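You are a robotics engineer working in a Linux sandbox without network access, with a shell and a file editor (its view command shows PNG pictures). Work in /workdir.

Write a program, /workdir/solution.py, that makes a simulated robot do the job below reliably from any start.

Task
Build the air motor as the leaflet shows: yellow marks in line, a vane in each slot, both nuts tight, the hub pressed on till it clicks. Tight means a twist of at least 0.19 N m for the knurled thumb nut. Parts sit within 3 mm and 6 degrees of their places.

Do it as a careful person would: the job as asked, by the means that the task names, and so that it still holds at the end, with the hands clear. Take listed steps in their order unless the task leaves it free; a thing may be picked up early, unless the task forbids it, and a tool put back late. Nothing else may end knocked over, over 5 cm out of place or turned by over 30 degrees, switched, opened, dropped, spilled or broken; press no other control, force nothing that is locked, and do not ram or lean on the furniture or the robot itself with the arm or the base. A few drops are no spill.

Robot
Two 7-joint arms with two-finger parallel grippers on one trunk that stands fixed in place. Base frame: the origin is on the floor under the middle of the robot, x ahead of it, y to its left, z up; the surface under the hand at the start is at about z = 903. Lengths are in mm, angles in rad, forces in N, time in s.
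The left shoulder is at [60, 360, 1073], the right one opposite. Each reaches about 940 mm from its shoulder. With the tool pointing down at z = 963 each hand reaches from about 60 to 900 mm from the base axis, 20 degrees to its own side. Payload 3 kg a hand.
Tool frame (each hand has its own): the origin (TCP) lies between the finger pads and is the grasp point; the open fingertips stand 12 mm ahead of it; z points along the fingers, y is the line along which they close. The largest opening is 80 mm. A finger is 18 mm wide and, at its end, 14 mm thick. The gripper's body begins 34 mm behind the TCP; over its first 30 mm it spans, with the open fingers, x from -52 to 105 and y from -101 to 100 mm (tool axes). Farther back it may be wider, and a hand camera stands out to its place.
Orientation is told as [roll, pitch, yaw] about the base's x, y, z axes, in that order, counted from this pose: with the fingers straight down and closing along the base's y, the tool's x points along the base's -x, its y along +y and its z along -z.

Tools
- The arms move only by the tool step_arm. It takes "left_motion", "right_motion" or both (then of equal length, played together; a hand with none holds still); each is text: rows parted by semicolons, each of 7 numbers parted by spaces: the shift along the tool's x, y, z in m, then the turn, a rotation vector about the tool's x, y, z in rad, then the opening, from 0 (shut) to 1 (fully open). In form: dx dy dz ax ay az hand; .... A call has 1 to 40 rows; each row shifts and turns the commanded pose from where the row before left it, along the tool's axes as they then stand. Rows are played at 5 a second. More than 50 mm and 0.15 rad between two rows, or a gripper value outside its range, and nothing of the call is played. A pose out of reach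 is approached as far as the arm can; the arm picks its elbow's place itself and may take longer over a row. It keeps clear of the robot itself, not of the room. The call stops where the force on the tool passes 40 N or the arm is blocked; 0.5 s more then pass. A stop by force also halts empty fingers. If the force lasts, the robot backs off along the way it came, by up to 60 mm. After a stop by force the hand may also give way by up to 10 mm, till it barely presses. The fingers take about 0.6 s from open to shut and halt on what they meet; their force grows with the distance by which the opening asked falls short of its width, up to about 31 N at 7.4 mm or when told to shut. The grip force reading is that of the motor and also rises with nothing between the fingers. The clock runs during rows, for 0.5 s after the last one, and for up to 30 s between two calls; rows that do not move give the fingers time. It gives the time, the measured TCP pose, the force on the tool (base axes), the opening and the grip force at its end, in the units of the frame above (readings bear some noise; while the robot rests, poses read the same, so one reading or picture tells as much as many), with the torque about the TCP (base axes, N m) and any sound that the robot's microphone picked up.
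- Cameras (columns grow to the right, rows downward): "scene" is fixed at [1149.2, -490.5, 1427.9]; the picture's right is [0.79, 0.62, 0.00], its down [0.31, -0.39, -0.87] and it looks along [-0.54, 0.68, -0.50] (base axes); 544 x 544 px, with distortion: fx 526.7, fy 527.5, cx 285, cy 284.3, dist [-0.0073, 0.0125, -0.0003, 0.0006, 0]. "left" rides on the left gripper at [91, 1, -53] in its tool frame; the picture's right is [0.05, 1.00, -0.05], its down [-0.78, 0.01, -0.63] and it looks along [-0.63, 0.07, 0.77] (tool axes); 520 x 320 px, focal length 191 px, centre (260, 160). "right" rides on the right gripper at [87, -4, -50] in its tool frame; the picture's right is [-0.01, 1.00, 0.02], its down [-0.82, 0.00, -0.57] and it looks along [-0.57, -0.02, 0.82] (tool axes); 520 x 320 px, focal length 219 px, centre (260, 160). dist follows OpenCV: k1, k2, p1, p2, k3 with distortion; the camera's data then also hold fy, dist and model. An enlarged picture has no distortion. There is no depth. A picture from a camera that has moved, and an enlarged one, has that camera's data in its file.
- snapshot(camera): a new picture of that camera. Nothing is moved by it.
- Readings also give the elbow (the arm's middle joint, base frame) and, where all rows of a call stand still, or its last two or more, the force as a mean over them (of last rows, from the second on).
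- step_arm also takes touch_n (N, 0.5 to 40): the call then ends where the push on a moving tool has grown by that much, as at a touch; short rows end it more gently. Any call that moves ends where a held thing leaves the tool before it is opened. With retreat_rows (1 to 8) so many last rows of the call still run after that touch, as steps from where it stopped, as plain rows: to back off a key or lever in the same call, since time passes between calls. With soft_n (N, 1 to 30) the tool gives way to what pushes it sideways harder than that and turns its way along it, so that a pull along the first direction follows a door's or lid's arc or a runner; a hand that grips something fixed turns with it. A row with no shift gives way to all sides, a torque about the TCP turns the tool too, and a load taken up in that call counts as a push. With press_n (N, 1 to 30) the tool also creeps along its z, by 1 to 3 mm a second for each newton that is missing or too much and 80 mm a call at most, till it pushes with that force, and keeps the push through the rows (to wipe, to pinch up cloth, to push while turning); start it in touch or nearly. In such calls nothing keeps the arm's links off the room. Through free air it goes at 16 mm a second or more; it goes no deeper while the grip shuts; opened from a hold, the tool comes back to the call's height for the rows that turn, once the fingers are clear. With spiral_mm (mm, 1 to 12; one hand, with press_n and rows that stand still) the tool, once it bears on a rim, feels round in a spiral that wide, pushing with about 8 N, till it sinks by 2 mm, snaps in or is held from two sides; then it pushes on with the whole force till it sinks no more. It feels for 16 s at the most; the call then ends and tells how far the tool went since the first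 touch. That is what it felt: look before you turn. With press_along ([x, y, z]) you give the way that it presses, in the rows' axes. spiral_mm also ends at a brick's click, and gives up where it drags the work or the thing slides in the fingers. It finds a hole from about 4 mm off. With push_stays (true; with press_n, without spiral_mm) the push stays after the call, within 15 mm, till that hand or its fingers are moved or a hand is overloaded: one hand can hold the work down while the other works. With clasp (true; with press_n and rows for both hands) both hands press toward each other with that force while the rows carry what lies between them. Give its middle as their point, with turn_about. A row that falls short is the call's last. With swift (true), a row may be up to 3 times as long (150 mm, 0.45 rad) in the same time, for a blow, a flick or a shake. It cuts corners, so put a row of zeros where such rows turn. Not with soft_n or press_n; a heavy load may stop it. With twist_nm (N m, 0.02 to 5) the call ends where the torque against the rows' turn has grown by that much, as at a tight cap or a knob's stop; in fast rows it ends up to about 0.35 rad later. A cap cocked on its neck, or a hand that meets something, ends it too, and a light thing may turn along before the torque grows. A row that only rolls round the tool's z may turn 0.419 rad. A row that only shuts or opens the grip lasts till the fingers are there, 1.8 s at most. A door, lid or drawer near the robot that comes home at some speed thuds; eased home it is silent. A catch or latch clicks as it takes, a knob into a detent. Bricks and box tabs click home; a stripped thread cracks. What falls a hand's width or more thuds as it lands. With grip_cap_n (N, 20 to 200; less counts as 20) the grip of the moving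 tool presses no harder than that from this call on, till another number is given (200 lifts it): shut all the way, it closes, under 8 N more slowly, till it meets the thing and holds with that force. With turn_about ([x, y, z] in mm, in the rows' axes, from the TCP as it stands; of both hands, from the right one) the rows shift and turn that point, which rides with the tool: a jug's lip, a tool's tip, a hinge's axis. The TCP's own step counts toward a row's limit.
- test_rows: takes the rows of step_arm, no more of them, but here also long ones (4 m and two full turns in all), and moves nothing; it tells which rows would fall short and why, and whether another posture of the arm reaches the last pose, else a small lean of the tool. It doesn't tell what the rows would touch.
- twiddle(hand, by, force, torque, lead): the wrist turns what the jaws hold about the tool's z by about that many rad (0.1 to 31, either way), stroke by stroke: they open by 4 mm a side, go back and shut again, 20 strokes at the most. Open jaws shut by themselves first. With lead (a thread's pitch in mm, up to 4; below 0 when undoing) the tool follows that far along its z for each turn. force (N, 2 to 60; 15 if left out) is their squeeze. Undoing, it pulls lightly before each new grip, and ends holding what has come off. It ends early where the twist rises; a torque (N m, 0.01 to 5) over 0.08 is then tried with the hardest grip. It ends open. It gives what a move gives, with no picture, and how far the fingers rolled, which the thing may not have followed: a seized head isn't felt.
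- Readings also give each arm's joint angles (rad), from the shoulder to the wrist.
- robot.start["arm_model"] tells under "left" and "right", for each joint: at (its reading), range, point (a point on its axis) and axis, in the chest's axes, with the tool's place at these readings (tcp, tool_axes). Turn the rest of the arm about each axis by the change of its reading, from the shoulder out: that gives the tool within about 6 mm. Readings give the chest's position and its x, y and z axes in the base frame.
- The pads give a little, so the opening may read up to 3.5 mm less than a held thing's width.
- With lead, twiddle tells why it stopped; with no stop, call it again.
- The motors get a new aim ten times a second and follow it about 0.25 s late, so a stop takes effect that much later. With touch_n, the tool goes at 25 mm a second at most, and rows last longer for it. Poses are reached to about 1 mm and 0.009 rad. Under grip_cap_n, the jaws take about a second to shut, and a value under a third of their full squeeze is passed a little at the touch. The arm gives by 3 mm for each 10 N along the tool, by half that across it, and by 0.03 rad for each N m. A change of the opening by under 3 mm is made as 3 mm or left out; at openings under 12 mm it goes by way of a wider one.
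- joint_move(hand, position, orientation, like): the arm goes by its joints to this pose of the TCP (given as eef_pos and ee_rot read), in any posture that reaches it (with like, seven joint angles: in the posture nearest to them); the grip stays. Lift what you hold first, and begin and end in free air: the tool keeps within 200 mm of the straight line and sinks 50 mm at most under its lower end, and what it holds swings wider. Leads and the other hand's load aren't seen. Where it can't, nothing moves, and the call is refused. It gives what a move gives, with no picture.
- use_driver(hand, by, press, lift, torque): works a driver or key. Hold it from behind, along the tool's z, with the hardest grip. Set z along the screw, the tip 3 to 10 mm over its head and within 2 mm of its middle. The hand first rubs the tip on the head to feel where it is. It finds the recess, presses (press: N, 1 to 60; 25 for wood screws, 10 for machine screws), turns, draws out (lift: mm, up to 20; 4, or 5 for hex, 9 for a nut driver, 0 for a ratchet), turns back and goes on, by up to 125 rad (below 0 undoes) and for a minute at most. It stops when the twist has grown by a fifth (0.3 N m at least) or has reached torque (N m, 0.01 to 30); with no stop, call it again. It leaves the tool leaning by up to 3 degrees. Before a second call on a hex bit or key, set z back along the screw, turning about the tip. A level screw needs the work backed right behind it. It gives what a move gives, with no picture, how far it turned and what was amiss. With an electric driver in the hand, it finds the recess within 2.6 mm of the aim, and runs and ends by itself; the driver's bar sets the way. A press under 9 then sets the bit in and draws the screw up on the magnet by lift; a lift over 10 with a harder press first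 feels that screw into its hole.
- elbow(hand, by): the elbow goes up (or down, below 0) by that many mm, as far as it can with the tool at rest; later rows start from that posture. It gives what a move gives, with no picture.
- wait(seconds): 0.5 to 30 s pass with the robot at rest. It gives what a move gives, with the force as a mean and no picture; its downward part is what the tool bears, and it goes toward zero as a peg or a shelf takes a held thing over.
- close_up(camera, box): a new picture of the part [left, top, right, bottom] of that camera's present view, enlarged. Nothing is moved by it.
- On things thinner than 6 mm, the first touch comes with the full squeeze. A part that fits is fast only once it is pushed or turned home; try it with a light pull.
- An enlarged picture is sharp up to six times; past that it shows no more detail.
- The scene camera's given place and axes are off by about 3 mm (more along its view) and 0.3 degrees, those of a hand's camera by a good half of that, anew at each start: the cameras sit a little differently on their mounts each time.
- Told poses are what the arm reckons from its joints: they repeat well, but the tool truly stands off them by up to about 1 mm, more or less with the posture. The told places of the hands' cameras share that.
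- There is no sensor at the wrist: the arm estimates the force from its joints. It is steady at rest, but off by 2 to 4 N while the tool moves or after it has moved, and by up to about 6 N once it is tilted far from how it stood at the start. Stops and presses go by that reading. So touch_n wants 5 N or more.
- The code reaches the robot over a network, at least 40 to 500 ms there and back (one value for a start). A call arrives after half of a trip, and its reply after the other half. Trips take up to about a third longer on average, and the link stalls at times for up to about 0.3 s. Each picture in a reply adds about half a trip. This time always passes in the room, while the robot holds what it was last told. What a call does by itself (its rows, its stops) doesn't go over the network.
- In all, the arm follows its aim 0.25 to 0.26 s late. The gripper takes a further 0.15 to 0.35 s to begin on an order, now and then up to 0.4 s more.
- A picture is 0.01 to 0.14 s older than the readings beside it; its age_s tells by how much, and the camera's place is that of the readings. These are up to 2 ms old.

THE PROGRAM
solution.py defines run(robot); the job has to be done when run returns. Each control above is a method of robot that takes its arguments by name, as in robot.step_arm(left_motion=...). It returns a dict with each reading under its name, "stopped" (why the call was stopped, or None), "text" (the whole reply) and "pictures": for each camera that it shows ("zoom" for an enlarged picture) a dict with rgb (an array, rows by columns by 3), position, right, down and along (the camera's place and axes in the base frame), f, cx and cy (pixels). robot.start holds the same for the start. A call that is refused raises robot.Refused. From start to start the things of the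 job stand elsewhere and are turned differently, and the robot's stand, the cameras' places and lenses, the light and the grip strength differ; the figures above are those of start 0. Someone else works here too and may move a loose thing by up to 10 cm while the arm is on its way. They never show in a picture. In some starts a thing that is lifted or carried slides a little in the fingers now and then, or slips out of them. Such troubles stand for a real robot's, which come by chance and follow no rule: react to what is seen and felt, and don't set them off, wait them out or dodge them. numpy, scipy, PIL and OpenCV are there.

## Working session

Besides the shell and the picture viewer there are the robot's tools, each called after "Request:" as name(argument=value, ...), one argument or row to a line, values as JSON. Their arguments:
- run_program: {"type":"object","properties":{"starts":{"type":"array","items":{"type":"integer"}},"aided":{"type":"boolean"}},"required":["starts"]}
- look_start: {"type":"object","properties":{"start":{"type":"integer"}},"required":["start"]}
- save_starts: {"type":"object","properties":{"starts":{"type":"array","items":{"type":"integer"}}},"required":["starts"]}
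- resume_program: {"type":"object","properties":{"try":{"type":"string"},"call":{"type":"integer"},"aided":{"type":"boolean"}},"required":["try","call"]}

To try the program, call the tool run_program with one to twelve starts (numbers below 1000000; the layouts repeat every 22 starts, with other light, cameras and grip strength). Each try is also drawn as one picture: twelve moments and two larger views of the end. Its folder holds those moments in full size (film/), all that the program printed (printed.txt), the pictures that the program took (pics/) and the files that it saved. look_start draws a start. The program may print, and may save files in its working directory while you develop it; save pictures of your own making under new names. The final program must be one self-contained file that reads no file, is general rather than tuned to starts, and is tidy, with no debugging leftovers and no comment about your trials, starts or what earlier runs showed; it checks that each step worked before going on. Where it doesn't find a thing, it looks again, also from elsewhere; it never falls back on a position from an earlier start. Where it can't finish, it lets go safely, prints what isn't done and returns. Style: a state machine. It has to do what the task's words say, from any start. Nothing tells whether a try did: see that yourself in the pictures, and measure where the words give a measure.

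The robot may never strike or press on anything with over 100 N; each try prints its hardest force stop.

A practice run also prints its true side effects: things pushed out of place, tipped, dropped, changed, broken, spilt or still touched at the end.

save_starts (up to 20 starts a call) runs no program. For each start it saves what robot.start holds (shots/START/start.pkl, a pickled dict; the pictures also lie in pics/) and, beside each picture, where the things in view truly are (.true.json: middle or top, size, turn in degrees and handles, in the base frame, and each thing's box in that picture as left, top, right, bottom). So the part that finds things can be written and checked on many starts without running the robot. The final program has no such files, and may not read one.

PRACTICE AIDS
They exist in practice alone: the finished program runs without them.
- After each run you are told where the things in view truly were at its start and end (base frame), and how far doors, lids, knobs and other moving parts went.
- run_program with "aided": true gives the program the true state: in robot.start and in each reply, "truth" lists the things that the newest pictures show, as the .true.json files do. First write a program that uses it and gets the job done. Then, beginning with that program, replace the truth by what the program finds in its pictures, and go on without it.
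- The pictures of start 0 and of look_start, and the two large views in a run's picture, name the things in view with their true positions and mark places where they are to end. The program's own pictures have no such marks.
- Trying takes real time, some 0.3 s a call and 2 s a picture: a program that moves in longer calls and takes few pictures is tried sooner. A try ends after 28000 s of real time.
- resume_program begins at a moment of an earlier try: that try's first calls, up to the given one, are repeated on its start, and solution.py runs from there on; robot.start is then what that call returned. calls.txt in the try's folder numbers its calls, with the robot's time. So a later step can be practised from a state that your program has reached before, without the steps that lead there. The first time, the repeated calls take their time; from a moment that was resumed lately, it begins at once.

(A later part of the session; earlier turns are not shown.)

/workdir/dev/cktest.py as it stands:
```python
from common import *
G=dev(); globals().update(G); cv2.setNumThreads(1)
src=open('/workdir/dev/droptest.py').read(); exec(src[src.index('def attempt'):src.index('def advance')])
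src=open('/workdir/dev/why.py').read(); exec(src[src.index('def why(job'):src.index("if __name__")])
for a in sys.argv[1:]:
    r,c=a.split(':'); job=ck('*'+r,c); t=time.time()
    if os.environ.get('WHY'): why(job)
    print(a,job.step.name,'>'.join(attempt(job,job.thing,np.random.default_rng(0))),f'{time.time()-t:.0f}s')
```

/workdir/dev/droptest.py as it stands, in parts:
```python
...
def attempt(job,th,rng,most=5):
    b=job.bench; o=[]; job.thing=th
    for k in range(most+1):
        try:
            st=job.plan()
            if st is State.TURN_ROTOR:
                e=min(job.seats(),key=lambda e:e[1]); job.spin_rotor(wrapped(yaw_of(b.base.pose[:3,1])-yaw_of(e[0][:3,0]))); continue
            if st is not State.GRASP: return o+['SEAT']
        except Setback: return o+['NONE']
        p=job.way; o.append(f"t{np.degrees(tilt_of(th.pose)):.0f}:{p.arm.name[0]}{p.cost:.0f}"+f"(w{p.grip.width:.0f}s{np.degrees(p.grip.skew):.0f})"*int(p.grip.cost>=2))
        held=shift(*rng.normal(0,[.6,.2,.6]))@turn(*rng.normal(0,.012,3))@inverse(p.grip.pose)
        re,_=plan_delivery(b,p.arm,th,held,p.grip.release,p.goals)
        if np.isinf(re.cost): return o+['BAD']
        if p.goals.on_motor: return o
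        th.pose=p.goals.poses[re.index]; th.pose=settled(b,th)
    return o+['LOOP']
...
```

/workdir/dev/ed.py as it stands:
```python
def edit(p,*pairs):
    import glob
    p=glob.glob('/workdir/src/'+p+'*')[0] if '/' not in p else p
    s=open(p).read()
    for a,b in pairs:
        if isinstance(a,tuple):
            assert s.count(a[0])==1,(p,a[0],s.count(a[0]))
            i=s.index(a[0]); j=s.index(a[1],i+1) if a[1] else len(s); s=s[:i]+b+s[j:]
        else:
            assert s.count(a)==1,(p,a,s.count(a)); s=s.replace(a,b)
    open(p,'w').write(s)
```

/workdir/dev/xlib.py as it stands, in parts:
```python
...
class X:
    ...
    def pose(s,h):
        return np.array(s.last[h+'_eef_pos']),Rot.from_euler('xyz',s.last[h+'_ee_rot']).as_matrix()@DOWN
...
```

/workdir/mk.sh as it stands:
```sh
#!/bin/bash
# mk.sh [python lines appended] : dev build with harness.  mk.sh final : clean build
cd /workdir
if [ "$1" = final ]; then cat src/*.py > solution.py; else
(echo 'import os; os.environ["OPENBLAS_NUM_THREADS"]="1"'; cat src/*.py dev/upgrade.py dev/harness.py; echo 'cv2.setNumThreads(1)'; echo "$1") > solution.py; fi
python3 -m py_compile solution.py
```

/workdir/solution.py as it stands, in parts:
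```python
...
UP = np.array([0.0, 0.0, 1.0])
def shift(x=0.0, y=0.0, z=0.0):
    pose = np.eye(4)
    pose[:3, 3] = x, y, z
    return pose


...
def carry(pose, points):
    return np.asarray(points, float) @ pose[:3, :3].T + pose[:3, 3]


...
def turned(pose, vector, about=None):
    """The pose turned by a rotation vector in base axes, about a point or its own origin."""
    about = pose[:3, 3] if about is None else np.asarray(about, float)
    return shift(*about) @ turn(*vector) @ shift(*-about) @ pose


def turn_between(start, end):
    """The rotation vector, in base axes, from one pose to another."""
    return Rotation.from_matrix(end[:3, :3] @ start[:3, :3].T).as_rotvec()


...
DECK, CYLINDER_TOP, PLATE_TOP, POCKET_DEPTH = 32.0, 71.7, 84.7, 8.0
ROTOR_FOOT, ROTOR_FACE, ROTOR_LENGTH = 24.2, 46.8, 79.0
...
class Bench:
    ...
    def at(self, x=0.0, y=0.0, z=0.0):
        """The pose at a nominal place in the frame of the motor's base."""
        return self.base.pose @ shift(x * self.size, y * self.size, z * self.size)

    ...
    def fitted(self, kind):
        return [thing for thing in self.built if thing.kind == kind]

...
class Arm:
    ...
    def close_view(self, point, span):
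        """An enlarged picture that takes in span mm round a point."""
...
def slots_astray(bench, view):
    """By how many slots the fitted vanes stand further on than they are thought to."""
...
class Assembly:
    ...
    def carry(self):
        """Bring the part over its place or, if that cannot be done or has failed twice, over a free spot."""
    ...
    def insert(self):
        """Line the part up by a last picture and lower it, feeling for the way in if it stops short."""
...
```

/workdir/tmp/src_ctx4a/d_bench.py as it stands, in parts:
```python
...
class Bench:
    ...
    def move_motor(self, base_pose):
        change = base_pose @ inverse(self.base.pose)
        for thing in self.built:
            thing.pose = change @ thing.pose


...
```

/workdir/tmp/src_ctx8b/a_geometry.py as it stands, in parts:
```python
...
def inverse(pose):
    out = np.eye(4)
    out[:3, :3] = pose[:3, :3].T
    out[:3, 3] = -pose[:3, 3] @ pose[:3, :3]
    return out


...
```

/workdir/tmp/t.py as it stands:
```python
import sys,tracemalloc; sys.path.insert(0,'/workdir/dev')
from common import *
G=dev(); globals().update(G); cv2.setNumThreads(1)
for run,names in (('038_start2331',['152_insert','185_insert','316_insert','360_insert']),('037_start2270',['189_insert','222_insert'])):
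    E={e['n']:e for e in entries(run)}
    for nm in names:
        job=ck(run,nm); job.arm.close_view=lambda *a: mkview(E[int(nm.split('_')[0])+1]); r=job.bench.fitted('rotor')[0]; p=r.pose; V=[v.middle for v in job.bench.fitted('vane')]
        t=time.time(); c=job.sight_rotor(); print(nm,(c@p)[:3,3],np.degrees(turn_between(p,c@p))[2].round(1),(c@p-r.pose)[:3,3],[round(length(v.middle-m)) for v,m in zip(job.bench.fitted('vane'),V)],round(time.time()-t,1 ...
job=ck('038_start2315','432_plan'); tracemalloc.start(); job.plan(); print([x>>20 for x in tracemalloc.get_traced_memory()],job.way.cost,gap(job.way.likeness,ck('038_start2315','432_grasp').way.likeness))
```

```bash
cd /workdir && python3 - <<'E'
import sys; sys.path.insert(0,'dev')
from ed import edit
edit('h_',('''        bench, change = self.bench, np.eye(4)
''','''        bench = self.bench
'''),
('''        if found.support > 0.5:
            change = found.pose @ inverse(top.pose)
        for thing in bench.built:
            thing.pose = change @ thing.pose
        return change
''','''        change = found.pose @ inverse(top.pose) if found.support > 0.5 else np.eye(4)
        bench.move_motor(change)
        return change
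'''),
(('    def spin_rotor','    def sight_rotor'),''),
('''"""See how the slots stand now; return the change that makes the rotor fit this picture."""''',
 '''"""See how the slots stand now and which of them hold vanes; return the change of the rotor's pose."""'''),
('''        view = self.arm.close_view(bench.at(z=CYLINDER_TOP + 8)[:3, 3], 70)
        before = rotor.pose
''','''        view = self.arm.close_view(bench.at(z=CYLINDER_TOP + 8)[:3, 3], 70)
        before, face = rotor.pose, ROTOR_FACE * bench.size * UP
'''),
(('        self.spin_rotor(turn_between(rotor.pose','    def seats'),'''        bench.move_motor(shift(*carry(found.pose, face) - carry(rotor.pose, face)))
        bench.spin_rotor(turn_between(rotor.pose, found.pose)[2])
        change = rotor.pose @ inverse(before)
        bench.spin_rotor(np.pi / 2 * slots_astray(bench, view))
        return change

'''),
('        self.spin_rotor(angle)\n','        bench.spin_rotor(angle)\n'))
edit('d_',('''    def likeliest(self, kind):''','''    def move_motor(self, change):
        for thing in self.built:
            thing.pose = change @ thing.pose

    def spin_rotor(self, angle):
        for thing in self.fitted("rotor") + self.fitted("vane"):
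            thing.pose = turned(thing.pose, angle * UP, self.base.pose[:3, 3])

    def likeliest(self, kind):'''))
E
timeout 200 python3 tmp/t.py; grep -n "spin_rotor" src/*.py | cut -c1-120; sed -i 's/job\.spin_rotor/job.bench.spin_rotor/g' dev/*.py; timeout 100 python3 dev/cktest.py 2269:113_plan 2331:237_plan; rm -rf tmp/src_ctx11b; cp -r src tmp/src_ctx11b; ./mk.sh final; wc -l solution.py; grep -n "print\|open(\|pickle\|environ" solution.py | cut -c1-150
```

```text
152_insert [706.12  87.71 928.19] -0.1 [ 0.  0. -0.] [] 0.4
185_insert [705.93  87.73 928.37] -0.1 [0. 0. 0.] [1] 0.4
316_insert [712.82  86.95 928.65] -0.4 [ 0.  0. -0.] [8, 8] 0.6
360_insert [712.9   87.06 928.52] 0.1 [-0.  0.  0.] [28, 26] 0.6
189_insert [773.07  -9.02 928.73] -0.2 [ 0. -0. -0.] [0] 0.3
222_insert [773.2   -8.93 928.92] -0.1 [0. 0. 0.] [22, 22] 0.4
[0, 98] 5.450700117469173 0.0
src/d_bench.py:63:    def spin_rotor(self, angle):
src/h_states.py:252:        bench.spin_rotor(turn_between(rotor.pose, found.pose)[2])
src/h_states.py:254:        bench.spin_rotor(np.pi / 2 * slots_astray(bench, view))
src/h_states.py:370:        bench.spin_rotor(angle)
2269:113_plan cylinder t0:l5(w30s0)>t0:l0 4s
2331:237_plan vane 3 t89:l21(w12s30)>t0:l0 4s
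2082 solution.py
1604:                print(f"Setback in {self.state.name}: {setback}")
1606:        print("Not done: " + ", ".join(step.name for step in self.todo) if self.todo else "The air motor is built.")
```

```bash
cd /workdir && cat src/*.py | cmp - solution.py && echo clean && ls runs | tail -3 && pgrep -fa "python3 " | grep -v versions | head -3; free -m | head -2
```

```text
clean
038_start2323
038_start2325
038_start2331
               total        used        free      shared  buff/cache   available
Mem:            3983         359        3638          13         219        3624
```

Request:
run_program(
  starts=[2353,2337,2334,2339,2348],
)

```text
start 2353: the program ran to its end; ended at 1319 s after 518 calls; force stops 0; side effects: none; picture: runs/039_start2353/film.png
truly, at the start (base frame, mm): ball bearing middle [589.0, 204.0, 913.0], turned -85.0 degrees; ball bearing middle [583.0, 272.0, 913.0], turned -85.0 degrees; slotted rotor middle [792.0, 65.0, 941.0], turned -94.0 degrees; red motor cylinder middle [736.0, 293.0, 922.0], turned -144.0 degrees; rotor vane middle [598.0, 173.0, 921.0], turned 100.0 degrees; rotor vane middle [572.0, 110.0, 921.0], turned 114.0 degrees; rotor vane middle [590.0, 70.0, 921.0], turned 104.0 degrees; rotor vane middle [612.0, 39.0, 921.0], turned 105.0 degrees; motor end plate middle [742.0, -75.0, 915.0], turned -126.0 degrees; knurled thumb nut middle [815.0, -4.0, 899.0], turned -92.0 degrees; knurled thumb nut middle [603.0, -39.0, 910.0], turned 62.0 degrees; orange drive hub middle [775.0, -192.0, 901.0], turned -68.0 degrees; motor leaflet middle [612.0, 610.0, 1024.0], turned -84.0 degrees; air motor base middle [706.0, 88.0, 951.0], turned -85.0 degrees; vice jaw middle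 [582.0, -364.0, 960.0], slid to 0.0 (shut 0.0, open 80.0); motor kit board middle [677.0, 86.0, 902.0], turned -85.0 degrees
truly, at the end (base frame, mm): ball bearing middle [707.0, 87.0, 981.0], turned -92.0 degrees; slotted rotor middle [706.0, 88.0, 965.0], turned 6.0 degrees; red motor cylinder middle [706.0, 87.0, 953.0], turned -85.0 degrees; rotor vane middle [705.0, 102.0, 952.0], turned -83.0 degrees; rotor vane middle [693.0, 86.0, 952.0], turned 8.0 degrees; rotor vane middle [708.0, 72.0, 952.0], turned 98.0 degrees; rotor vane middle [722.0, 89.0, 952.0], turned -174.0 degrees; motor end plate middle [706.0, 87.0, 979.0], turned -85.0 degrees; knurled thumb nut middle [710.0, 49.0, 993.0], turned -35.0 degrees; knurled thumb nut middle [703.0, 126.0, 993.0], turned 92.0 degrees; orange drive hub middle [706.0, 88.0, 1004.0], turned 166.0 degrees; vice screw bar middle [507.0, -371.0, 937.0], turned to 0.0 degrees (shut 0.0, open 200.0); vice jaw middle [582.0, -364.0, 960.0], slid to 0.0 (shut 0.0, open 80.0); motor leaflet middle [612.0, 610.0, 1024.0], turned -84.0 degrees
truly, parts that move: vice jaw slides from 0 (shut) to 80 (open) mm: 0 at the start, 0 to 0 on the way, 0 at the end; vice screw bar turns from 0 (shut) to 200 (open) degrees: 0 at the start, 0 to 0 on the way, 0 at the end
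Setback in GRASP: the part is not where it was
The air motor is built.

start 2337: the program ran to its end; ended at 1244 s after 541 calls; force stops 0; side effects: none; picture: runs/039_start2337/film.png
truly, at the start (base frame, mm): ball bearing middle [675.0, -146.0, 920.0], turned -101.0 degrees; ball bearing middle [688.0, -80.0, 920.0], turned -101.0 degrees; slotted rotor middle [594.0, -405.0, 947.0], turned -32.0 degrees; red motor cylinder middle [901.0, -58.0, 925.0], turned -81.0 degrees; rotor vane middle [647.0, -200.0, 928.0], turned 91.0 degrees; rotor vane middle [636.0, -241.0, 928.0], turned 83.0 degrees; rotor vane middle [634.0, -314.0, 928.0], turned 74.0 degrees; rotor vane middle [651.0, -329.0, 928.0], turned 88.0 degrees; motor end plate middle [751.0, -481.0, 920.0], turned 19.0 degrees; knurled thumb nut middle [595.0, -485.0, 917.0], turned -149.0 degrees; knurled thumb nut middle [710.0, -563.0, 908.0], turned -153.0 degrees; orange drive hub middle [576.0, -308.0, 909.0], turned 176.0 degrees; vice jaw middle [509.0, -688.0, 967.0], slid to 0.0 (shut 0.0, open 80.0); vice screw bar middle [436.0, -674.0, 944.0], turned to 0.0 degrees (shut 0.0, open 200.0); motor leaflet middle [792.0, 251.0, 1031.0], turned -101.0 degrees; motor kit board middle [726.0, -282.0, 909.0], turned -101.0 degrees
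truly, at the end (base frame, mm): ball bearing middle [755.0, -288.0, 936.0], turned -96.0 degrees; ball bearing middle [755.0, -288.0, 987.0], turned -115.0 degrees; slotted rotor middle [755.0, -288.0, 971.0], turned 79.0 degrees; red motor cylinder middle [755.0, -288.0, 959.0], turned -102.0 degrees; rotor vane middle [770.0, -291.0, 959.0], turned -11.0 degrees; rotor vane middle [753.0, -302.0, 959.0], turned -99.0 degrees; rotor vane middle [742.0, -285.0, 959.0], turned 171.0 degrees; rotor vane middle [758.0, -274.0, 959.0], turned -99.0 degrees; motor end plate middle [755.0, -288.0, 984.0], turned 78.0 degrees; knurled thumb nut middle [747.0, -325.0, 998.0], turned -15.0 degrees; knurled thumb nut middle [762.0, -250.0, 998.0], turned 18.0 degrees; orange drive hub middle [755.0, -288.0, 1009.0], turned -102.0 degrees; vice screw bar middle [436.0, -674.0, 944.0], turned to 0.0 degrees (shut 0.0, open 200.0); vice jaw middle [509.0, -688.0, 967.0], slid to 0.0 (shut 0.0, open 80.0)
truly, parts that move: vice jaw slides from 0 (shut) to 80 (open) mm: 0 at the start, 0 to 0 on the way, 0 at the end; vice screw bar turns from 0 (shut) to 200 (open) degrees: 0 at the start, 0 to 0 on the way, 0 at the end
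The air motor is built.

start 2334: the program ran to its end; ended at 1454 s after 565 calls; force stops 0; side effects: none; picture: runs/039_start2334/film.png
truly, at the start (base frame, mm): ball bearing middle [610.0, 107.0, 927.0], turned -90.0 degrees; ball bearing middle [610.0, 172.0, 927.0], turned -90.0 degrees; slotted rotor middle [866.0, -65.0, 924.0], turned 88.0 degrees; red motor cylinder middle [797.0, 180.0, 936.0], turned 12.0 degrees; rotor vane middle [596.0, 42.0, 935.0], turned 103.0 degrees; rotor vane middle [601.0, 0.0, 935.0], turned 100.0 degrees; rotor vane middle [624.0, -18.0, 935.0], turned 90.0 degrees; rotor vane middle [601.0, -85.0, 935.0], turned 85.0 degrees; motor end plate middle [738.0, -199.0, 930.0], turned -90.0 degrees; knurled thumb nut middle [590.0, -157.0, 924.0], turned -6.0 degrees; knurled thumb nut middle [673.0, -293.0, 913.0], turned -118.0 degrees; orange drive hub middle [590.0, -264.0, 927.0], turned -6.0 degrees; motor leaflet middle [675.0, 490.0, 1038.0], turned -88.0 degrees; vice jaw middle [552.0, -456.0, 974.0], slid to 0.0 (shut 0.0, open 80.0); vice screw bar middle [477.0, -456.0, 951.0], turned to 0.0 degrees (shut 0.0, open 200.0); air motor base middle [714.0, -15.0, 963.0], turned -90.0 degrees
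truly, at the end (base frame, mm): ball bearing middle [715.0, -16.0, 943.0], turned -20.0 degrees; ball bearing middle [715.0, -16.0, 993.0], turned -107.0 degrees; slotted rotor middle [715.0, -17.0, 977.0], turned -180.0 degrees; red motor cylinder middle [714.0, -17.0, 966.0], turned -90.0 degrees; rotor vane middle [729.0, -16.0, 965.0], turned 0.0 degrees; rotor vane middle [715.0, -2.0, 965.0], turned 88.0 degrees; rotor vane middle [715.0, -29.0, 965.0], turned 89.0 degrees; rotor vane middle [701.0, -16.0, 965.0], turned 178.0 degrees; motor end plate middle [715.0, -16.0, 991.0], turned -90.0 degrees; knurled thumb nut middle [714.0, -54.0, 1004.0], turned -138.0 degrees; knurled thumb nut middle [714.0, 22.0, 1004.0], turned 166.0 degrees; orange drive hub middle [715.0, -17.0, 1015.0], turned -170.0 degrees; vice screw bar middle [477.0, -456.0, 951.0], turned to 0.0 degrees (shut 0.0, open 200.0); vice jaw middle [552.0, -456.0, 974.0], slid to 0.0 (shut 0.0, open 80.0); motor leaflet middle [675.0, 490.0, 1038.0], turned -88.0 degrees
truly, parts that move: vice jaw slides from 0 (shut) to 80 (open) mm: 0 at the start, 0 to 0 on the way, 0 at the end; vice screw bar turns from 0 (shut) to 200 (open) degrees: 0 at the start, 0 to 0 on the way, 0 at the end
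Setback in GRASP: the right arm was stopped in row 7 (right hand): the held thing left the tool; the commanded pose is now the measured one
Setback in GRASP: the fingers met something else or missed the part
Setback in GRASP: the fingers met something else or missed the part
The air motor is built.

start 2339: the program ran to its end; ended at 1502 s after 548 calls; force stops 0; side effects: none; picture: runs/039_start2339/film.png
truly, at the start (base frame, mm): ball bearing middle [657.0, -56.0, 916.0], turned -93.0 degrees; ball bearing middle [661.0, 11.0, 916.0], turned -93.0 degrees; slotted rotor middle [767.0, -48.0, 943.0], turned 76.0 degrees; red motor cylinder middle [813.0, 64.0, 924.0], turned -5.0 degrees; rotor vane middle [645.0, -103.0, 924.0], turned 71.0 degrees; rotor vane middle [631.0, -146.0, 924.0], turned 68.0 degrees; rotor vane middle [636.0, -193.0, 924.0], turned 73.0 degrees; rotor vane middle [625.0, -263.0, 924.0], turned 89.0 degrees; motor end plate middle [783.0, -362.0, 919.0], turned -108.0 degrees; knurled thumb nut middle [841.0, -435.0, 902.0], turned 15.0 degrees; knurled thumb nut middle [855.0, -216.0, 905.0], turned 89.0 degrees; orange drive hub middle [619.0, -430.0, 916.0], turned 108.0 degrees; motor leaflet middle [725.0, 332.0, 1027.0], turned -92.0 degrees; vice jaw middle [566.0, -615.0, 963.0], slid to 0.0 (shut 0.0, open 80.0); vice screw bar middle [491.0, -611.0, 940.0], turned to 0.0 degrees (shut 0.0, open 200.0); air motor base middle [755.0, -185.0, 952.0], turned -93.0 degrees
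truly, at the end (base frame, mm): ball bearing middle [755.0, -186.0, 932.0], turned 172.0 degrees; ball bearing middle [754.0, -185.0, 982.0], turned -116.0 degrees; slotted rotor middle [755.0, -186.0, 966.0], turned 176.0 degrees; red motor cylinder middle [754.0, -186.0, 955.0], turned -94.0 degrees; rotor vane middle [754.0, -201.0, 954.0], turned -92.0 degrees; rotor vane middle [741.0, -185.0, 954.0], turned 178.0 degrees; rotor vane middle [755.0, -172.0, 954.0], turned 87.0 degrees; rotor vane middle [770.0, -187.0, 954.0], turned -4.0 degrees; motor end plate middle [754.0, -186.0, 980.0], turned -94.0 degrees; knurled thumb nut middle [757.0, -148.0, 994.0], turned -7.0 degrees; knurled thumb nut middle [752.0, -224.0, 994.0], turned 33.0 degrees; orange drive hub middle [755.0, -186.0, 1005.0], turned -74.0 degrees; vice screw bar middle [491.0, -611.0, 940.0], turned to 0.0 degrees (shut 0.0, open 200.0); vice jaw middle [566.0, -615.0, 963.0], slid to 0.0 (shut 0.0, open 80.0)
truly, parts that move: vice jaw slides from 0 (shut) to 80 (open) mm: 0 at the start, 0 to 0 on the way, 0 at the end; vice screw bar turns from 0 (shut) to 200 (open) degrees: 0 at the start, 0 to 0 on the way, 0 at the end
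The air motor is built.

start 2348: the program ran to its end; ended at 1274 s after 510 calls; force stops 0; side effects: none; picture: runs/039_start2348/film.png
truly, at the start (base frame, mm): ball bearing middle [683.0, -26.0, 930.0], turned -27.0 degrees; ball bearing middle [687.0, 41.0, 930.0], turned -93.0 degrees; slotted rotor middle [938.0, 21.0, 927.0], turned -94.0 degrees; red motor cylinder middle [790.0, 57.0, 939.0], turned -118.0 degrees; rotor vane middle [652.0, -84.0, 938.0], turned 98.0 degrees; rotor vane middle [669.0, -114.0, 938.0], turned 90.0 degrees; rotor vane middle [661.0, -158.0, 938.0], turned 70.0 degrees; rotor vane middle [654.0, -222.0, 938.0], turned 73.0 degrees; motor end plate middle [797.0, -368.0, 932.0], turned 93.0 degrees; knurled thumb nut middle [805.0, -264.0, 927.0], turned -75.0 degrees; knurled thumb nut middle [763.0, -440.0, 916.0], turned -102.0 degrees; orange drive hub middle [913.0, -161.0, 918.0], turned -130.0 degrees; motor leaflet middle [762.0, 397.0, 1040.0], turned -92.0 degrees; vice screw bar middle [517.0, -583.0, 954.0], turned to 0.0 degrees (shut 0.0, open 200.0); vice jaw middle [592.0, -587.0, 977.0], slid to 0.0 (shut 0.0, open 80.0); pipe plug middle [917.0, 114.0, 913.0], turned -98.0 degrees
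truly, at the end (base frame, mm): ball bearing middle [783.0, -157.0, 946.0], turned -21.0 degrees; ball bearing middle [783.0, -157.0, 998.0], turned -85.0 degrees; slotted rotor middle [782.0, -157.0, 981.0], turned 86.0 degrees; red motor cylinder middle [782.0, -157.0, 970.0], turned -94.0 degrees; rotor vane middle [798.0, -158.0, 969.0], turned -4.0 degrees; rotor vane middle [783.0, -143.0, 969.0], turned 88.0 degrees; rotor vane middle [769.0, -156.0, 969.0], turned 178.0 degrees; rotor vane middle [781.0, -172.0, 969.0], turned -92.0 degrees; motor end plate middle [782.0, -157.0, 995.0], turned 86.0 degrees; knurled thumb nut middle [780.0, -196.0, 1009.0], turned 156.0 degrees; knurled thumb nut middle [785.0, -119.0, 1009.0], turned 160.0 degrees; orange drive hub middle [782.0, -157.0, 1020.0], turned 96.0 degrees; vice screw bar middle [517.0, -583.0, 954.0], turned to 0.0 degrees (shut 0.0, open 200.0); vice jaw middle [592.0, -587.0, 977.0], slid to 0.0 (shut 0.0, open 80.0)
truly, parts that move: vice screw bar turns from 0 (shut) to 200 (open) degrees: 0 at the start, 0 to 0 on the way, 0 at the end; vice jaw slides from 0 (shut) to 80 (open) mm: 0 at the start, 0 to 0 on the way, 0 at the end
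The air motor is built.
```

```bash
cd /workdir && ls && wc -l solution.py && md5sum solution.py && ps aux --sort=-%mem | head -5 && ls runs 2>/dev/null | tail -5
```

```text
__pycache__
dev
mk.sh
pics
runs
shots
solution.py
src
start0
tmp
2082 solution.py
dfc5d51adf7371bf5da8536eb6e5abca  solution.py
USER       PID %CPU %MEM    VSZ   RSS TTY      STAT START   TIME COMMAND
root         1  0.4  0.3  67728 14336 ?        S<Ll Jan04   8:49 /process_api --firecracker-init --addr 0.0.0.0:2024 --max-ws-buffer-size 32768 --block-local-connections --log-vsock-port 5002 --control-vsock-port 5001 --listen-vsock-port 2024 --tcp-readiness-only --auth-required
agent    17097  0.0  0.1   7112  4232 ?        R    06:44   0:00 ps aux --sort=-%mem
agent      450  0.0  0.0   6472  3936 ?        Ss   Jan04   0:01 bash /dev/fd/3
039_start2334
039_start2337
039_start2339
039_start2348
039_start2353
```

Request:
run_program(
  starts=[2342,2343,2346,2349,2350,2351],
)

```text
start 2342: the program ran to its end; ended at 1155 s after 507 calls; force stops 0; side effects: none; picture: runs/040_start2342/film.png
truly, at the start (base frame, mm): ball bearing middle [608.0, 8.0, 914.0], turned -89.0 degrees; ball bearing middle [606.0, 76.0, 914.0], turned -168.0 degrees; slotted rotor middle [611.0, 143.0, 941.0], turned 73.0 degrees; red motor cylinder middle [733.0, 110.0, 922.0], turned -86.0 degrees; rotor vane middle [585.0, -55.0, 922.0], turned 83.0 degrees; rotor vane middle [600.0, -76.0, 922.0], turned -92.0 degrees; rotor vane middle [585.0, -145.0, 922.0], turned 81.0 degrees; rotor vane middle [599.0, -195.0, 922.0], turned 88.0 degrees; motor end plate middle [745.0, -301.0, 917.0], turned -61.0 degrees; knurled thumb nut middle [651.0, -258.0, 911.0], turned -156.0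 degrees; knurled thumb nut middle [719.0, -364.0, 911.0], turned -13.0 degrees; orange drive hub middle [843.0, -265.0, 902.0], turned -118.0 degrees; motor leaflet middle [643.0, 421.0, 1024.0], turned -90.0 degrees; vice jaw middle [564.0, -558.0, 960.0], slid to 0.0 (shut 0.0, open 80.0); vice screw bar middle [489.0, -560.0, 938.0], turned to 0.0 degrees (shut 0.0, open 200.0); motor kit board middle [688.0, -115.0, 903.0], turned -89.0 degrees
truly, at the end (base frame, mm): ball bearing middle [718.0, -114.0, 930.0], turned -86.0 degrees; ball bearing middle [717.0, -113.0, 981.0], turned 163.0 degrees; slotted rotor middle [717.0, -114.0, 965.0], turned 92.0 degrees; red motor cylinder middle [717.0, -114.0, 953.0], turned -89.0 degrees; rotor vane middle [732.0, -113.0, 953.0], turned 3.0 degrees; rotor vane middle [717.0, -100.0, 953.0], turned 94.0 degrees; rotor vane middle [704.0, -114.0, 953.0], turned -176.0 degrees; rotor vane middle [718.0, -129.0, 953.0], turned -86.0 degrees; motor end plate middle [717.0, -114.0, 978.0], turned -89.0 degrees; knurled thumb nut middle [718.0, -152.0, 992.0], turned 24.0 degrees; knurled thumb nut middle [716.0, -75.0, 992.0], turned -175.0 degrees; orange drive hub middle [717.0, -114.0, 1003.0], turned 101.0 degrees; vice screw bar middle [489.0, -560.0, 938.0], turned to 0.0 degrees (shut 0.0, open 200.0); vice jaw middle [564.0, -558.0, 960.0], slid to 0.0 (shut 0.0, open 80.0); motor leaflet middle [643.0, 421.0, 1024.0], turned -90.0 degrees
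truly, parts that move: vice jaw slides from 0 (shut) to 80 (open) mm: 0 at the start, 0 to 0 on the way, 0 at the end; vice screw bar turns from 0 (shut) to 200 (open) degrees: 0 at the start, 0 to 0 on the way, 0 at the end
Setback in GRASP: the part is not where it was
The air motor is built.

start 2343: the program ran to its end; ended at 1359 s after 516 calls; force stops 0; side effects: none; picture: runs/040_start2343/film.png
truly, at the start (base frame, mm): ball bearing middle [591.0, 196.0, 924.0], turned -86.0 degrees; ball bearing middle [586.0, 265.0, 924.0], turned 100.0 degrees; slotted rotor middle [559.0, 114.0, 952.0], turned 139.0 degrees; red motor cylinder middle [670.0, 303.0, 933.0], turned 10.0 degrees; rotor vane middle [577.0, 157.0, 932.0], turned 94.0 degrees; rotor vane middle [609.0, 81.0, 932.0], turned 84.0 degrees; rotor vane middle [593.0, 29.0, 932.0], turned 80.0 degrees; rotor vane middle [612.0, -19.0, 932.0], turned 105.0 degrees; motor end plate middle [747.0, -114.0, 927.0], turned -86.0 degrees; knurled thumb nut middle [553.0, -139.0, 912.0], turned 101.0 degrees; knurled thumb nut middle [688.0, -148.0, 921.0], turned -79.0 degrees; orange drive hub middle [608.0, -200.0, 924.0], turned 2.0 degrees; vice jaw middle [576.0, -375.0, 970.0], slid to 0.0 (shut 0.0, open 80.0); vice screw bar middle [501.0, -380.0, 947.0], turned to 0.0 degrees (shut 0.0, open 200.0); motor leaflet middle [629.0, 609.0, 1034.0], turned -86.0 degrees; motor kit board middle [679.0, 74.0, 912.0], turned -86.0 degrees
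truly, at the end (base frame, mm): ball bearing middle [709.0, 75.0, 941.0], turned -161.0 degrees; ball bearing middle [709.0, 74.0, 993.0], turned 86.0 degrees; slotted rotor middle [708.0, 75.0, 976.0], turned -86.0 degrees; red motor cylinder middle [708.0, 74.0, 964.0], turned -86.0 degrees; rotor vane middle [724.0, 76.0, 964.0], turned -175.0 degrees; rotor vane middle [707.0, 88.0, 964.0], turned -84.0 degrees; rotor vane middle [695.0, 73.0, 964.0], turned 6.0 degrees; rotor vane middle [710.0, 58.0, 964.0], turned 97.0 degrees; motor end plate middle [708.0, 74.0, 990.0], turned -86.0 degrees; knurled thumb nut middle [706.0, 114.0, 1005.0], turned 138.0 degrees; knurled thumb nut middle [711.0, 35.0, 1005.0], turned 126.0 degrees; orange drive hub middle [708.0, 75.0, 1016.0], turned -166.0 degrees; vice screw bar middle [501.0, -380.0, 947.0], turned to 0.0 degrees (shut 0.0, open 200.0); vice jaw middle [576.0, -375.0, 970.0], slid to 0.0 (shut 0.0, open 80.0); motor leaflet middle [629.0, 609.0, 1034.0], turned -86.0 degrees
truly, parts that move: vice jaw slides from 0 (shut) to 80 (open) mm: 0 at the start, 0 to 0 on the way, 0 at the end; vice screw bar turns from 0 (shut) to 200 (open) degrees: 0 at the start, 0 to 0 on the way, 0 at the end
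The air motor is built.

start 2346: the program ran to its end; ended at 1486 s after 596 calls; force stops 0; side effects: none; picture: runs/040_start2346/film.png
truly, at the start (base frame, mm): ball bearing middle [560.0, 206.0, 926.0], turned -81.0 degrees; ball bearing middle [549.0, 272.0, 926.0], turned -81.0 degrees; slotted rotor middle [512.0, 319.0, 954.0], turned -19.0 degrees; red motor cylinder middle [678.0, 352.0, 935.0], turned -122.0 degrees; rotor vane middle [560.0, 143.0, 935.0], turned 95.0 degrees; rotor vane middle [585.0, 121.0, 935.0], turned 109.0 degrees; rotor vane middle [556.0, 61.0, 935.0], turned 90.0 degrees; rotor vane middle [572.0, 16.0, 935.0], turned 108.0 degrees; motor end plate middle [746.0, -66.0, 930.0], turned 85.0 degrees; knurled thumb nut middle [541.0, -52.0, 915.0], turned -78.0 degrees; knurled thumb nut middle [522.0, 137.0, 914.0], turned 173.0 degrees; orange drive hub middle [613.0, -134.0, 926.0], turned 38.0 degrees; motor leaflet middle [545.0, 621.0, 1037.0], turned -84.0 degrees; air motor base middle [683.0, 101.0, 963.0], turned -81.0 degrees; motor kit board middle [655.0, 96.0, 915.0], turned -81.0 degrees; vice jaw middle [592.0, -360.0, 973.0], slid to 0.0 (shut 0.0, open 80.0)
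truly, at the end (base frame, mm): ball bearing middle [685.0, 100.0, 993.0], turned -94.0 degrees; slotted rotor middle [685.0, 101.0, 977.0], turned 10.0 degrees; red motor cylinder middle [685.0, 100.0, 965.0], turned -81.0 degrees; motor end plate middle [685.0, 100.0, 991.0], turned 99.0 degrees; knurled thumb nut middle [691.0, 63.0, 1005.0], turned 32.0 degrees; knurled thumb nut middle [679.0, 138.0, 1005.0], turned -123.0 degrees; orange drive hub middle [685.0, 101.0, 1015.0], turned -141.0 degrees; vice screw bar middle [518.0, -372.0, 950.0], turned to 0.0 degrees (shut 0.0, open 200.0); motor leaflet middle [545.0, 621.0, 1037.0], turned -84.0 degrees; vice jaw middle [592.0, -360.0, 973.0], slid to 0.0 (shut 0.0, open 80.0)
truly, parts that move: vice jaw slides from 0 (shut) to 80 (open) mm: 0 at the start, 0 to 0 on the way, 0 at the end; vice screw bar turns from 0 (shut) to 200 (open) degrees: 0 at the start, 0 to 0 on the way, 0 at the end
Setback in GRASP: the part is not where it was
The air motor is built.

start 2349: the program ran to its end; ended at 1422 s after 507 calls; force stops 1, the hardest at 41 N; side effects: none; picture: runs/040_start2349/film.png
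truly, at the start (base frame, mm): ball bearing middle [655.0, -26.0, 930.0], turned -93.0 degrees; ball bearing middle [659.0, 42.0, 930.0], turned -93.0 degrees; slotted rotor middle [715.0, 99.0, 958.0], turned -71.0 degrees; red motor cylinder middle [812.0, 23.0, 939.0], turned 84.0 degrees; rotor vane middle [631.0, -70.0, 938.0], turned 88.0 degrees; rotor vane middle [649.0, -131.0, 938.0], turned 87.0 degrees; rotor vane middle [637.0, -196.0, 938.0], turned 100.0 degrees; rotor vane middle [654.0, -217.0, 938.0], turned 85.0 degrees; motor end plate middle [769.0, -350.0, 933.0], turned -93.0 degrees; knurled thumb nut middle [615.0, -148.0, 927.0], turned -38.0 degrees; knurled thumb nut middle [847.0, -324.0, 917.0], turned -131.0 degrees; orange drive hub middle [619.0, -359.0, 930.0], turned 104.0 degrees; vice screw bar middle [492.0, -585.0, 953.0], turned to 0.0 degrees (shut 0.0, open 200.0); vice jaw middle [567.0, -589.0, 976.0], slid to 0.0 (shut 0.0, open 80.0); motor leaflet middle [742.0, 380.0, 1040.0], turned -89.0 degrees; motor kit board middle [726.0, -157.0, 919.0], turned -93.0 degrees
truly, at the end (base frame, mm): ball bearing middle [757.0, -159.0, 947.0], turned -87.0 degrees; ball bearing middle [757.0, -159.0, 998.0], turned -102.0 degrees; slotted rotor middle [756.0, -159.0, 982.0], turned 178.0 degrees; red motor cylinder middle [757.0, -159.0, 970.0], turned -93.0 degrees; rotor vane middle [772.0, -159.0, 970.0], turned -2.0 degrees; rotor vane middle [756.0, -173.0, 970.0], turned -93.0 degrees; rotor vane middle [757.0, -143.0, 970.0], turned 86.0 degrees; rotor vane middle [743.0, -159.0, 970.0], turned -4.0 degrees; motor end plate middle [757.0, -159.0, 996.0], turned -93.0 degrees; knurled thumb nut middle [754.0, -198.0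, 1010.0], turned -95.0 degrees; knurled thumb nut middle [759.0, -120.0, 1010.0], turned 58.0 degrees; orange drive hub middle [756.0, -159.0, 1021.0], turned -143.0 degrees; vice screw bar middle [492.0, -585.0, 953.0], turned to 0.0 degrees (shut 0.0, open 200.0); vice jaw middle [567.0, -589.0, 976.0], slid to 0.0 (shut 0.0, open 80.0)
truly, parts that move: vice screw bar turns from 0 (shut) to 200 (open) degrees: 0 at the start, 0 to 0 on the way, 0 at the end; vice jaw slides from 0 (shut) to 80 (open) mm: 0 at the start, 0 to 0 on the way, 0 at the end
The air motor is built.

start 2350: the program ran to its end; ended at 1044 s after 435 calls; force stops 0; side effects: none; picture: runs/040_start2350/film.png
truly, at the start (base frame, mm): ball bearing middle [627.0, -61.0, 922.0], turned -94.0 degrees; ball bearing middle [631.0, 8.0, 922.0], turned -94.0 degrees; slotted rotor middle [644.0, 70.0, 950.0], turned -94.0 degrees; red motor cylinder middle [806.0, -13.0, 931.0], turned -56.0 degrees; rotor vane middle [618.0, -100.0, 931.0], turned 74.0 degrees; rotor vane middle [606.0, -190.0, 931.0], turned 85.0 degrees; rotor vane middle [623.0, -230.0, 931.0], turned 91.0 degrees; rotor vane middle [619.0, -279.0, 931.0], turned 97.0 degrees; motor end plate middle [750.0, -373.0, 924.0], turned -89.0 degrees; knurled thumb nut middle [818.0, -348.0, 910.0], turned -43.0 degrees; knurled thumb nut middle [579.0, -231.0, 919.0], turned 90.0 degrees; orange drive hub middle [587.0, -123.0, 922.0], turned 62.0 degrees; vice jaw middle [535.0, -625.0, 969.0], slid to 0.0 (shut 0.0, open 80.0); vice screw bar middle [460.0, -620.0, 946.0], turned to 0.0 degrees (shut 0.0, open 200.0); motor leaflet middle [721.0, 364.0, 1032.0], turned -93.0 degrees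; motor kit board middle [697.0, -195.0, 911.0], turned -94.0 degrees
truly, at the end (base frame, mm): ball bearing middle [728.0, -197.0, 939.0], turned -90.0 degrees; ball bearing middle [631.0, 8.0, 922.0], turned -151.0 degrees; slotted rotor middle [740.0, 104.0, 919.0], turned -94.0 degrees; red motor cylinder middle [806.0, -13.0, 931.0], turned -56.0 degrees; rotor vane middle [618.0, -100.0, 931.0], turned 74.0 degrees; rotor vane middle [606.0, -190.0, 931.0], turned 85.0 degrees; rotor vane middle [623.0, -230.0, 931.0], turned 91.0 degrees; rotor vane middle [619.0, -279.0, 931.0], turned 97.0 degrees; motor end plate middle [750.0, -373.0, 924.0], turned -89.0 degrees; knurled thumb nut middle [818.0, -348.0, 910.0], turned -43.0 degrees; knurled thumb nut middle [579.0, -231.0, 919.0], turned 90.0 degrees; orange drive hub middle [589.0, -122.0, 922.0], turned 24.0 degrees; vice screw bar middle [460.0, -620.0, 946.0], turned to 0.0 degrees (shut 0.0, open 200.0); vice jaw middle [535.0, -625.0, 969.0], slid to 0.0 (shut 0.0, open 80.0); motor leaflet middle [721.0, 364.0, 1032.0], turned -93.0 degrees
truly, parts that move: vice jaw slides from 0 (shut) to 80 (open) mm: 0 at the start, 0 to 0 on the way, 0 at the end; vice screw bar turns from 0 (shut) to 200 (open) degrees: 0 at the start, 0 to 0 on the way, 0 at the end
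Setback in CARRY: the left arm was stopped in row 6 (left hand): the held thing left the tool; the commanded pose is now the measured one
Setback in PLAN: no hand can take the part
Setback in PLAN: no hand can take the part
Setback in PLAN: no hand can take the part
Setback in PLAN: no hand can take the part
Setback in PLAN: no hand can take the part
Setback in PLAN: no hand can take the part
Setback in PLAN: no hand can take the part
Setback in PLAN: no hand can take the part
Not done: rotor, cylinder, vane 1, vane 2, vane 3, vane 4, end plate, upper bearing, nut 1, nut 2, hub

start 2351: the program ran to its end; ended at 1421 s after 598 calls; force stops 0; side effects: none; picture: runs/040_start2351/film.png
truly, at the start (base frame, mm): ball bearing middle [604.0, 227.0, 925.0], turned -30.0 degrees; ball bearing middle [591.0, 295.0, 925.0], turned -79.0 degrees; slotted rotor middle [741.0, 258.0, 952.0], turned -33.0 degrees; red motor cylinder middle [760.0, 353.0, 933.0], turned -107.0 degrees; rotor vane middle [602.0, 150.0, 933.0], turned 97.0 degrees; rotor vane middle [626.0, 142.0, 933.0], turned 90.0 degrees; rotor vane middle [614.0, 78.0, 933.0], turned 105.0 degrees; rotor vane middle [623.0, 21.0, 933.0], turned 92.0 degrees; motor end plate middle [800.0, -57.0, 928.0], turned 141.0 degrees; knurled thumb nut middle [711.0, -9.0, 922.0], turned -138.0 degrees; knurled thumb nut middle [826.0, -132.0, 922.0], turned 42.0 degrees; orange drive hub middle [820.0, 92.0, 925.0], turned -155.0 degrees; vice jaw middle [653.0, -340.0, 971.0], slid to 0.0 (shut 0.0, open 80.0); vice screw bar middle [579.0, -354.0, 948.0], turned to 0.0 degrees (shut 0.0, open 200.0); air motor base middle [733.0, 122.0, 962.0], turned -79.0 degrees; motor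 kit board middle [704.0, 117.0, 913.0], turned -79.0 degrees
truly, at the end (base frame, mm): ball bearing middle [735.0, 124.0, 993.0], turned -76.0 degrees; slotted rotor middle [735.0, 124.0, 976.0], turned -171.0 degrees; red motor cylinder middle [735.0, 124.0, 965.0], turned -79.0 degrees; motor end plate middle [735.0, 124.0, 991.0], turned 101.0 degrees; knurled thumb nut middle [741.0, 85.0, 1005.0], turned 126.0 degrees; knurled thumb nut middle [727.0, 162.0, 1005.0], turned -121.0 degrees; orange drive hub middle [735.0, 124.0, 1016.0], turned 161.0 degrees; vice screw bar middle [579.0, -354.0, 948.0], turned to 0.0 degrees (shut 0.0, open 200.0); motor leaflet middle [602.0, 649.0, 1035.0], turned -78.0 degrees; vice jaw middle [653.0, -340.0, 971.0], slid to 0.0 (shut 0.0, open 80.0)
truly, parts that move: vice jaw slides from 0 (shut) to 80 (open) mm: 0 at the start, 0 to 0 on the way, 0 at the end; vice screw bar turns from 0 (shut) to 200 (open) degrees: 0 at the start, 0 to 0 on the way, 0 at the end
The air motor is built.
```

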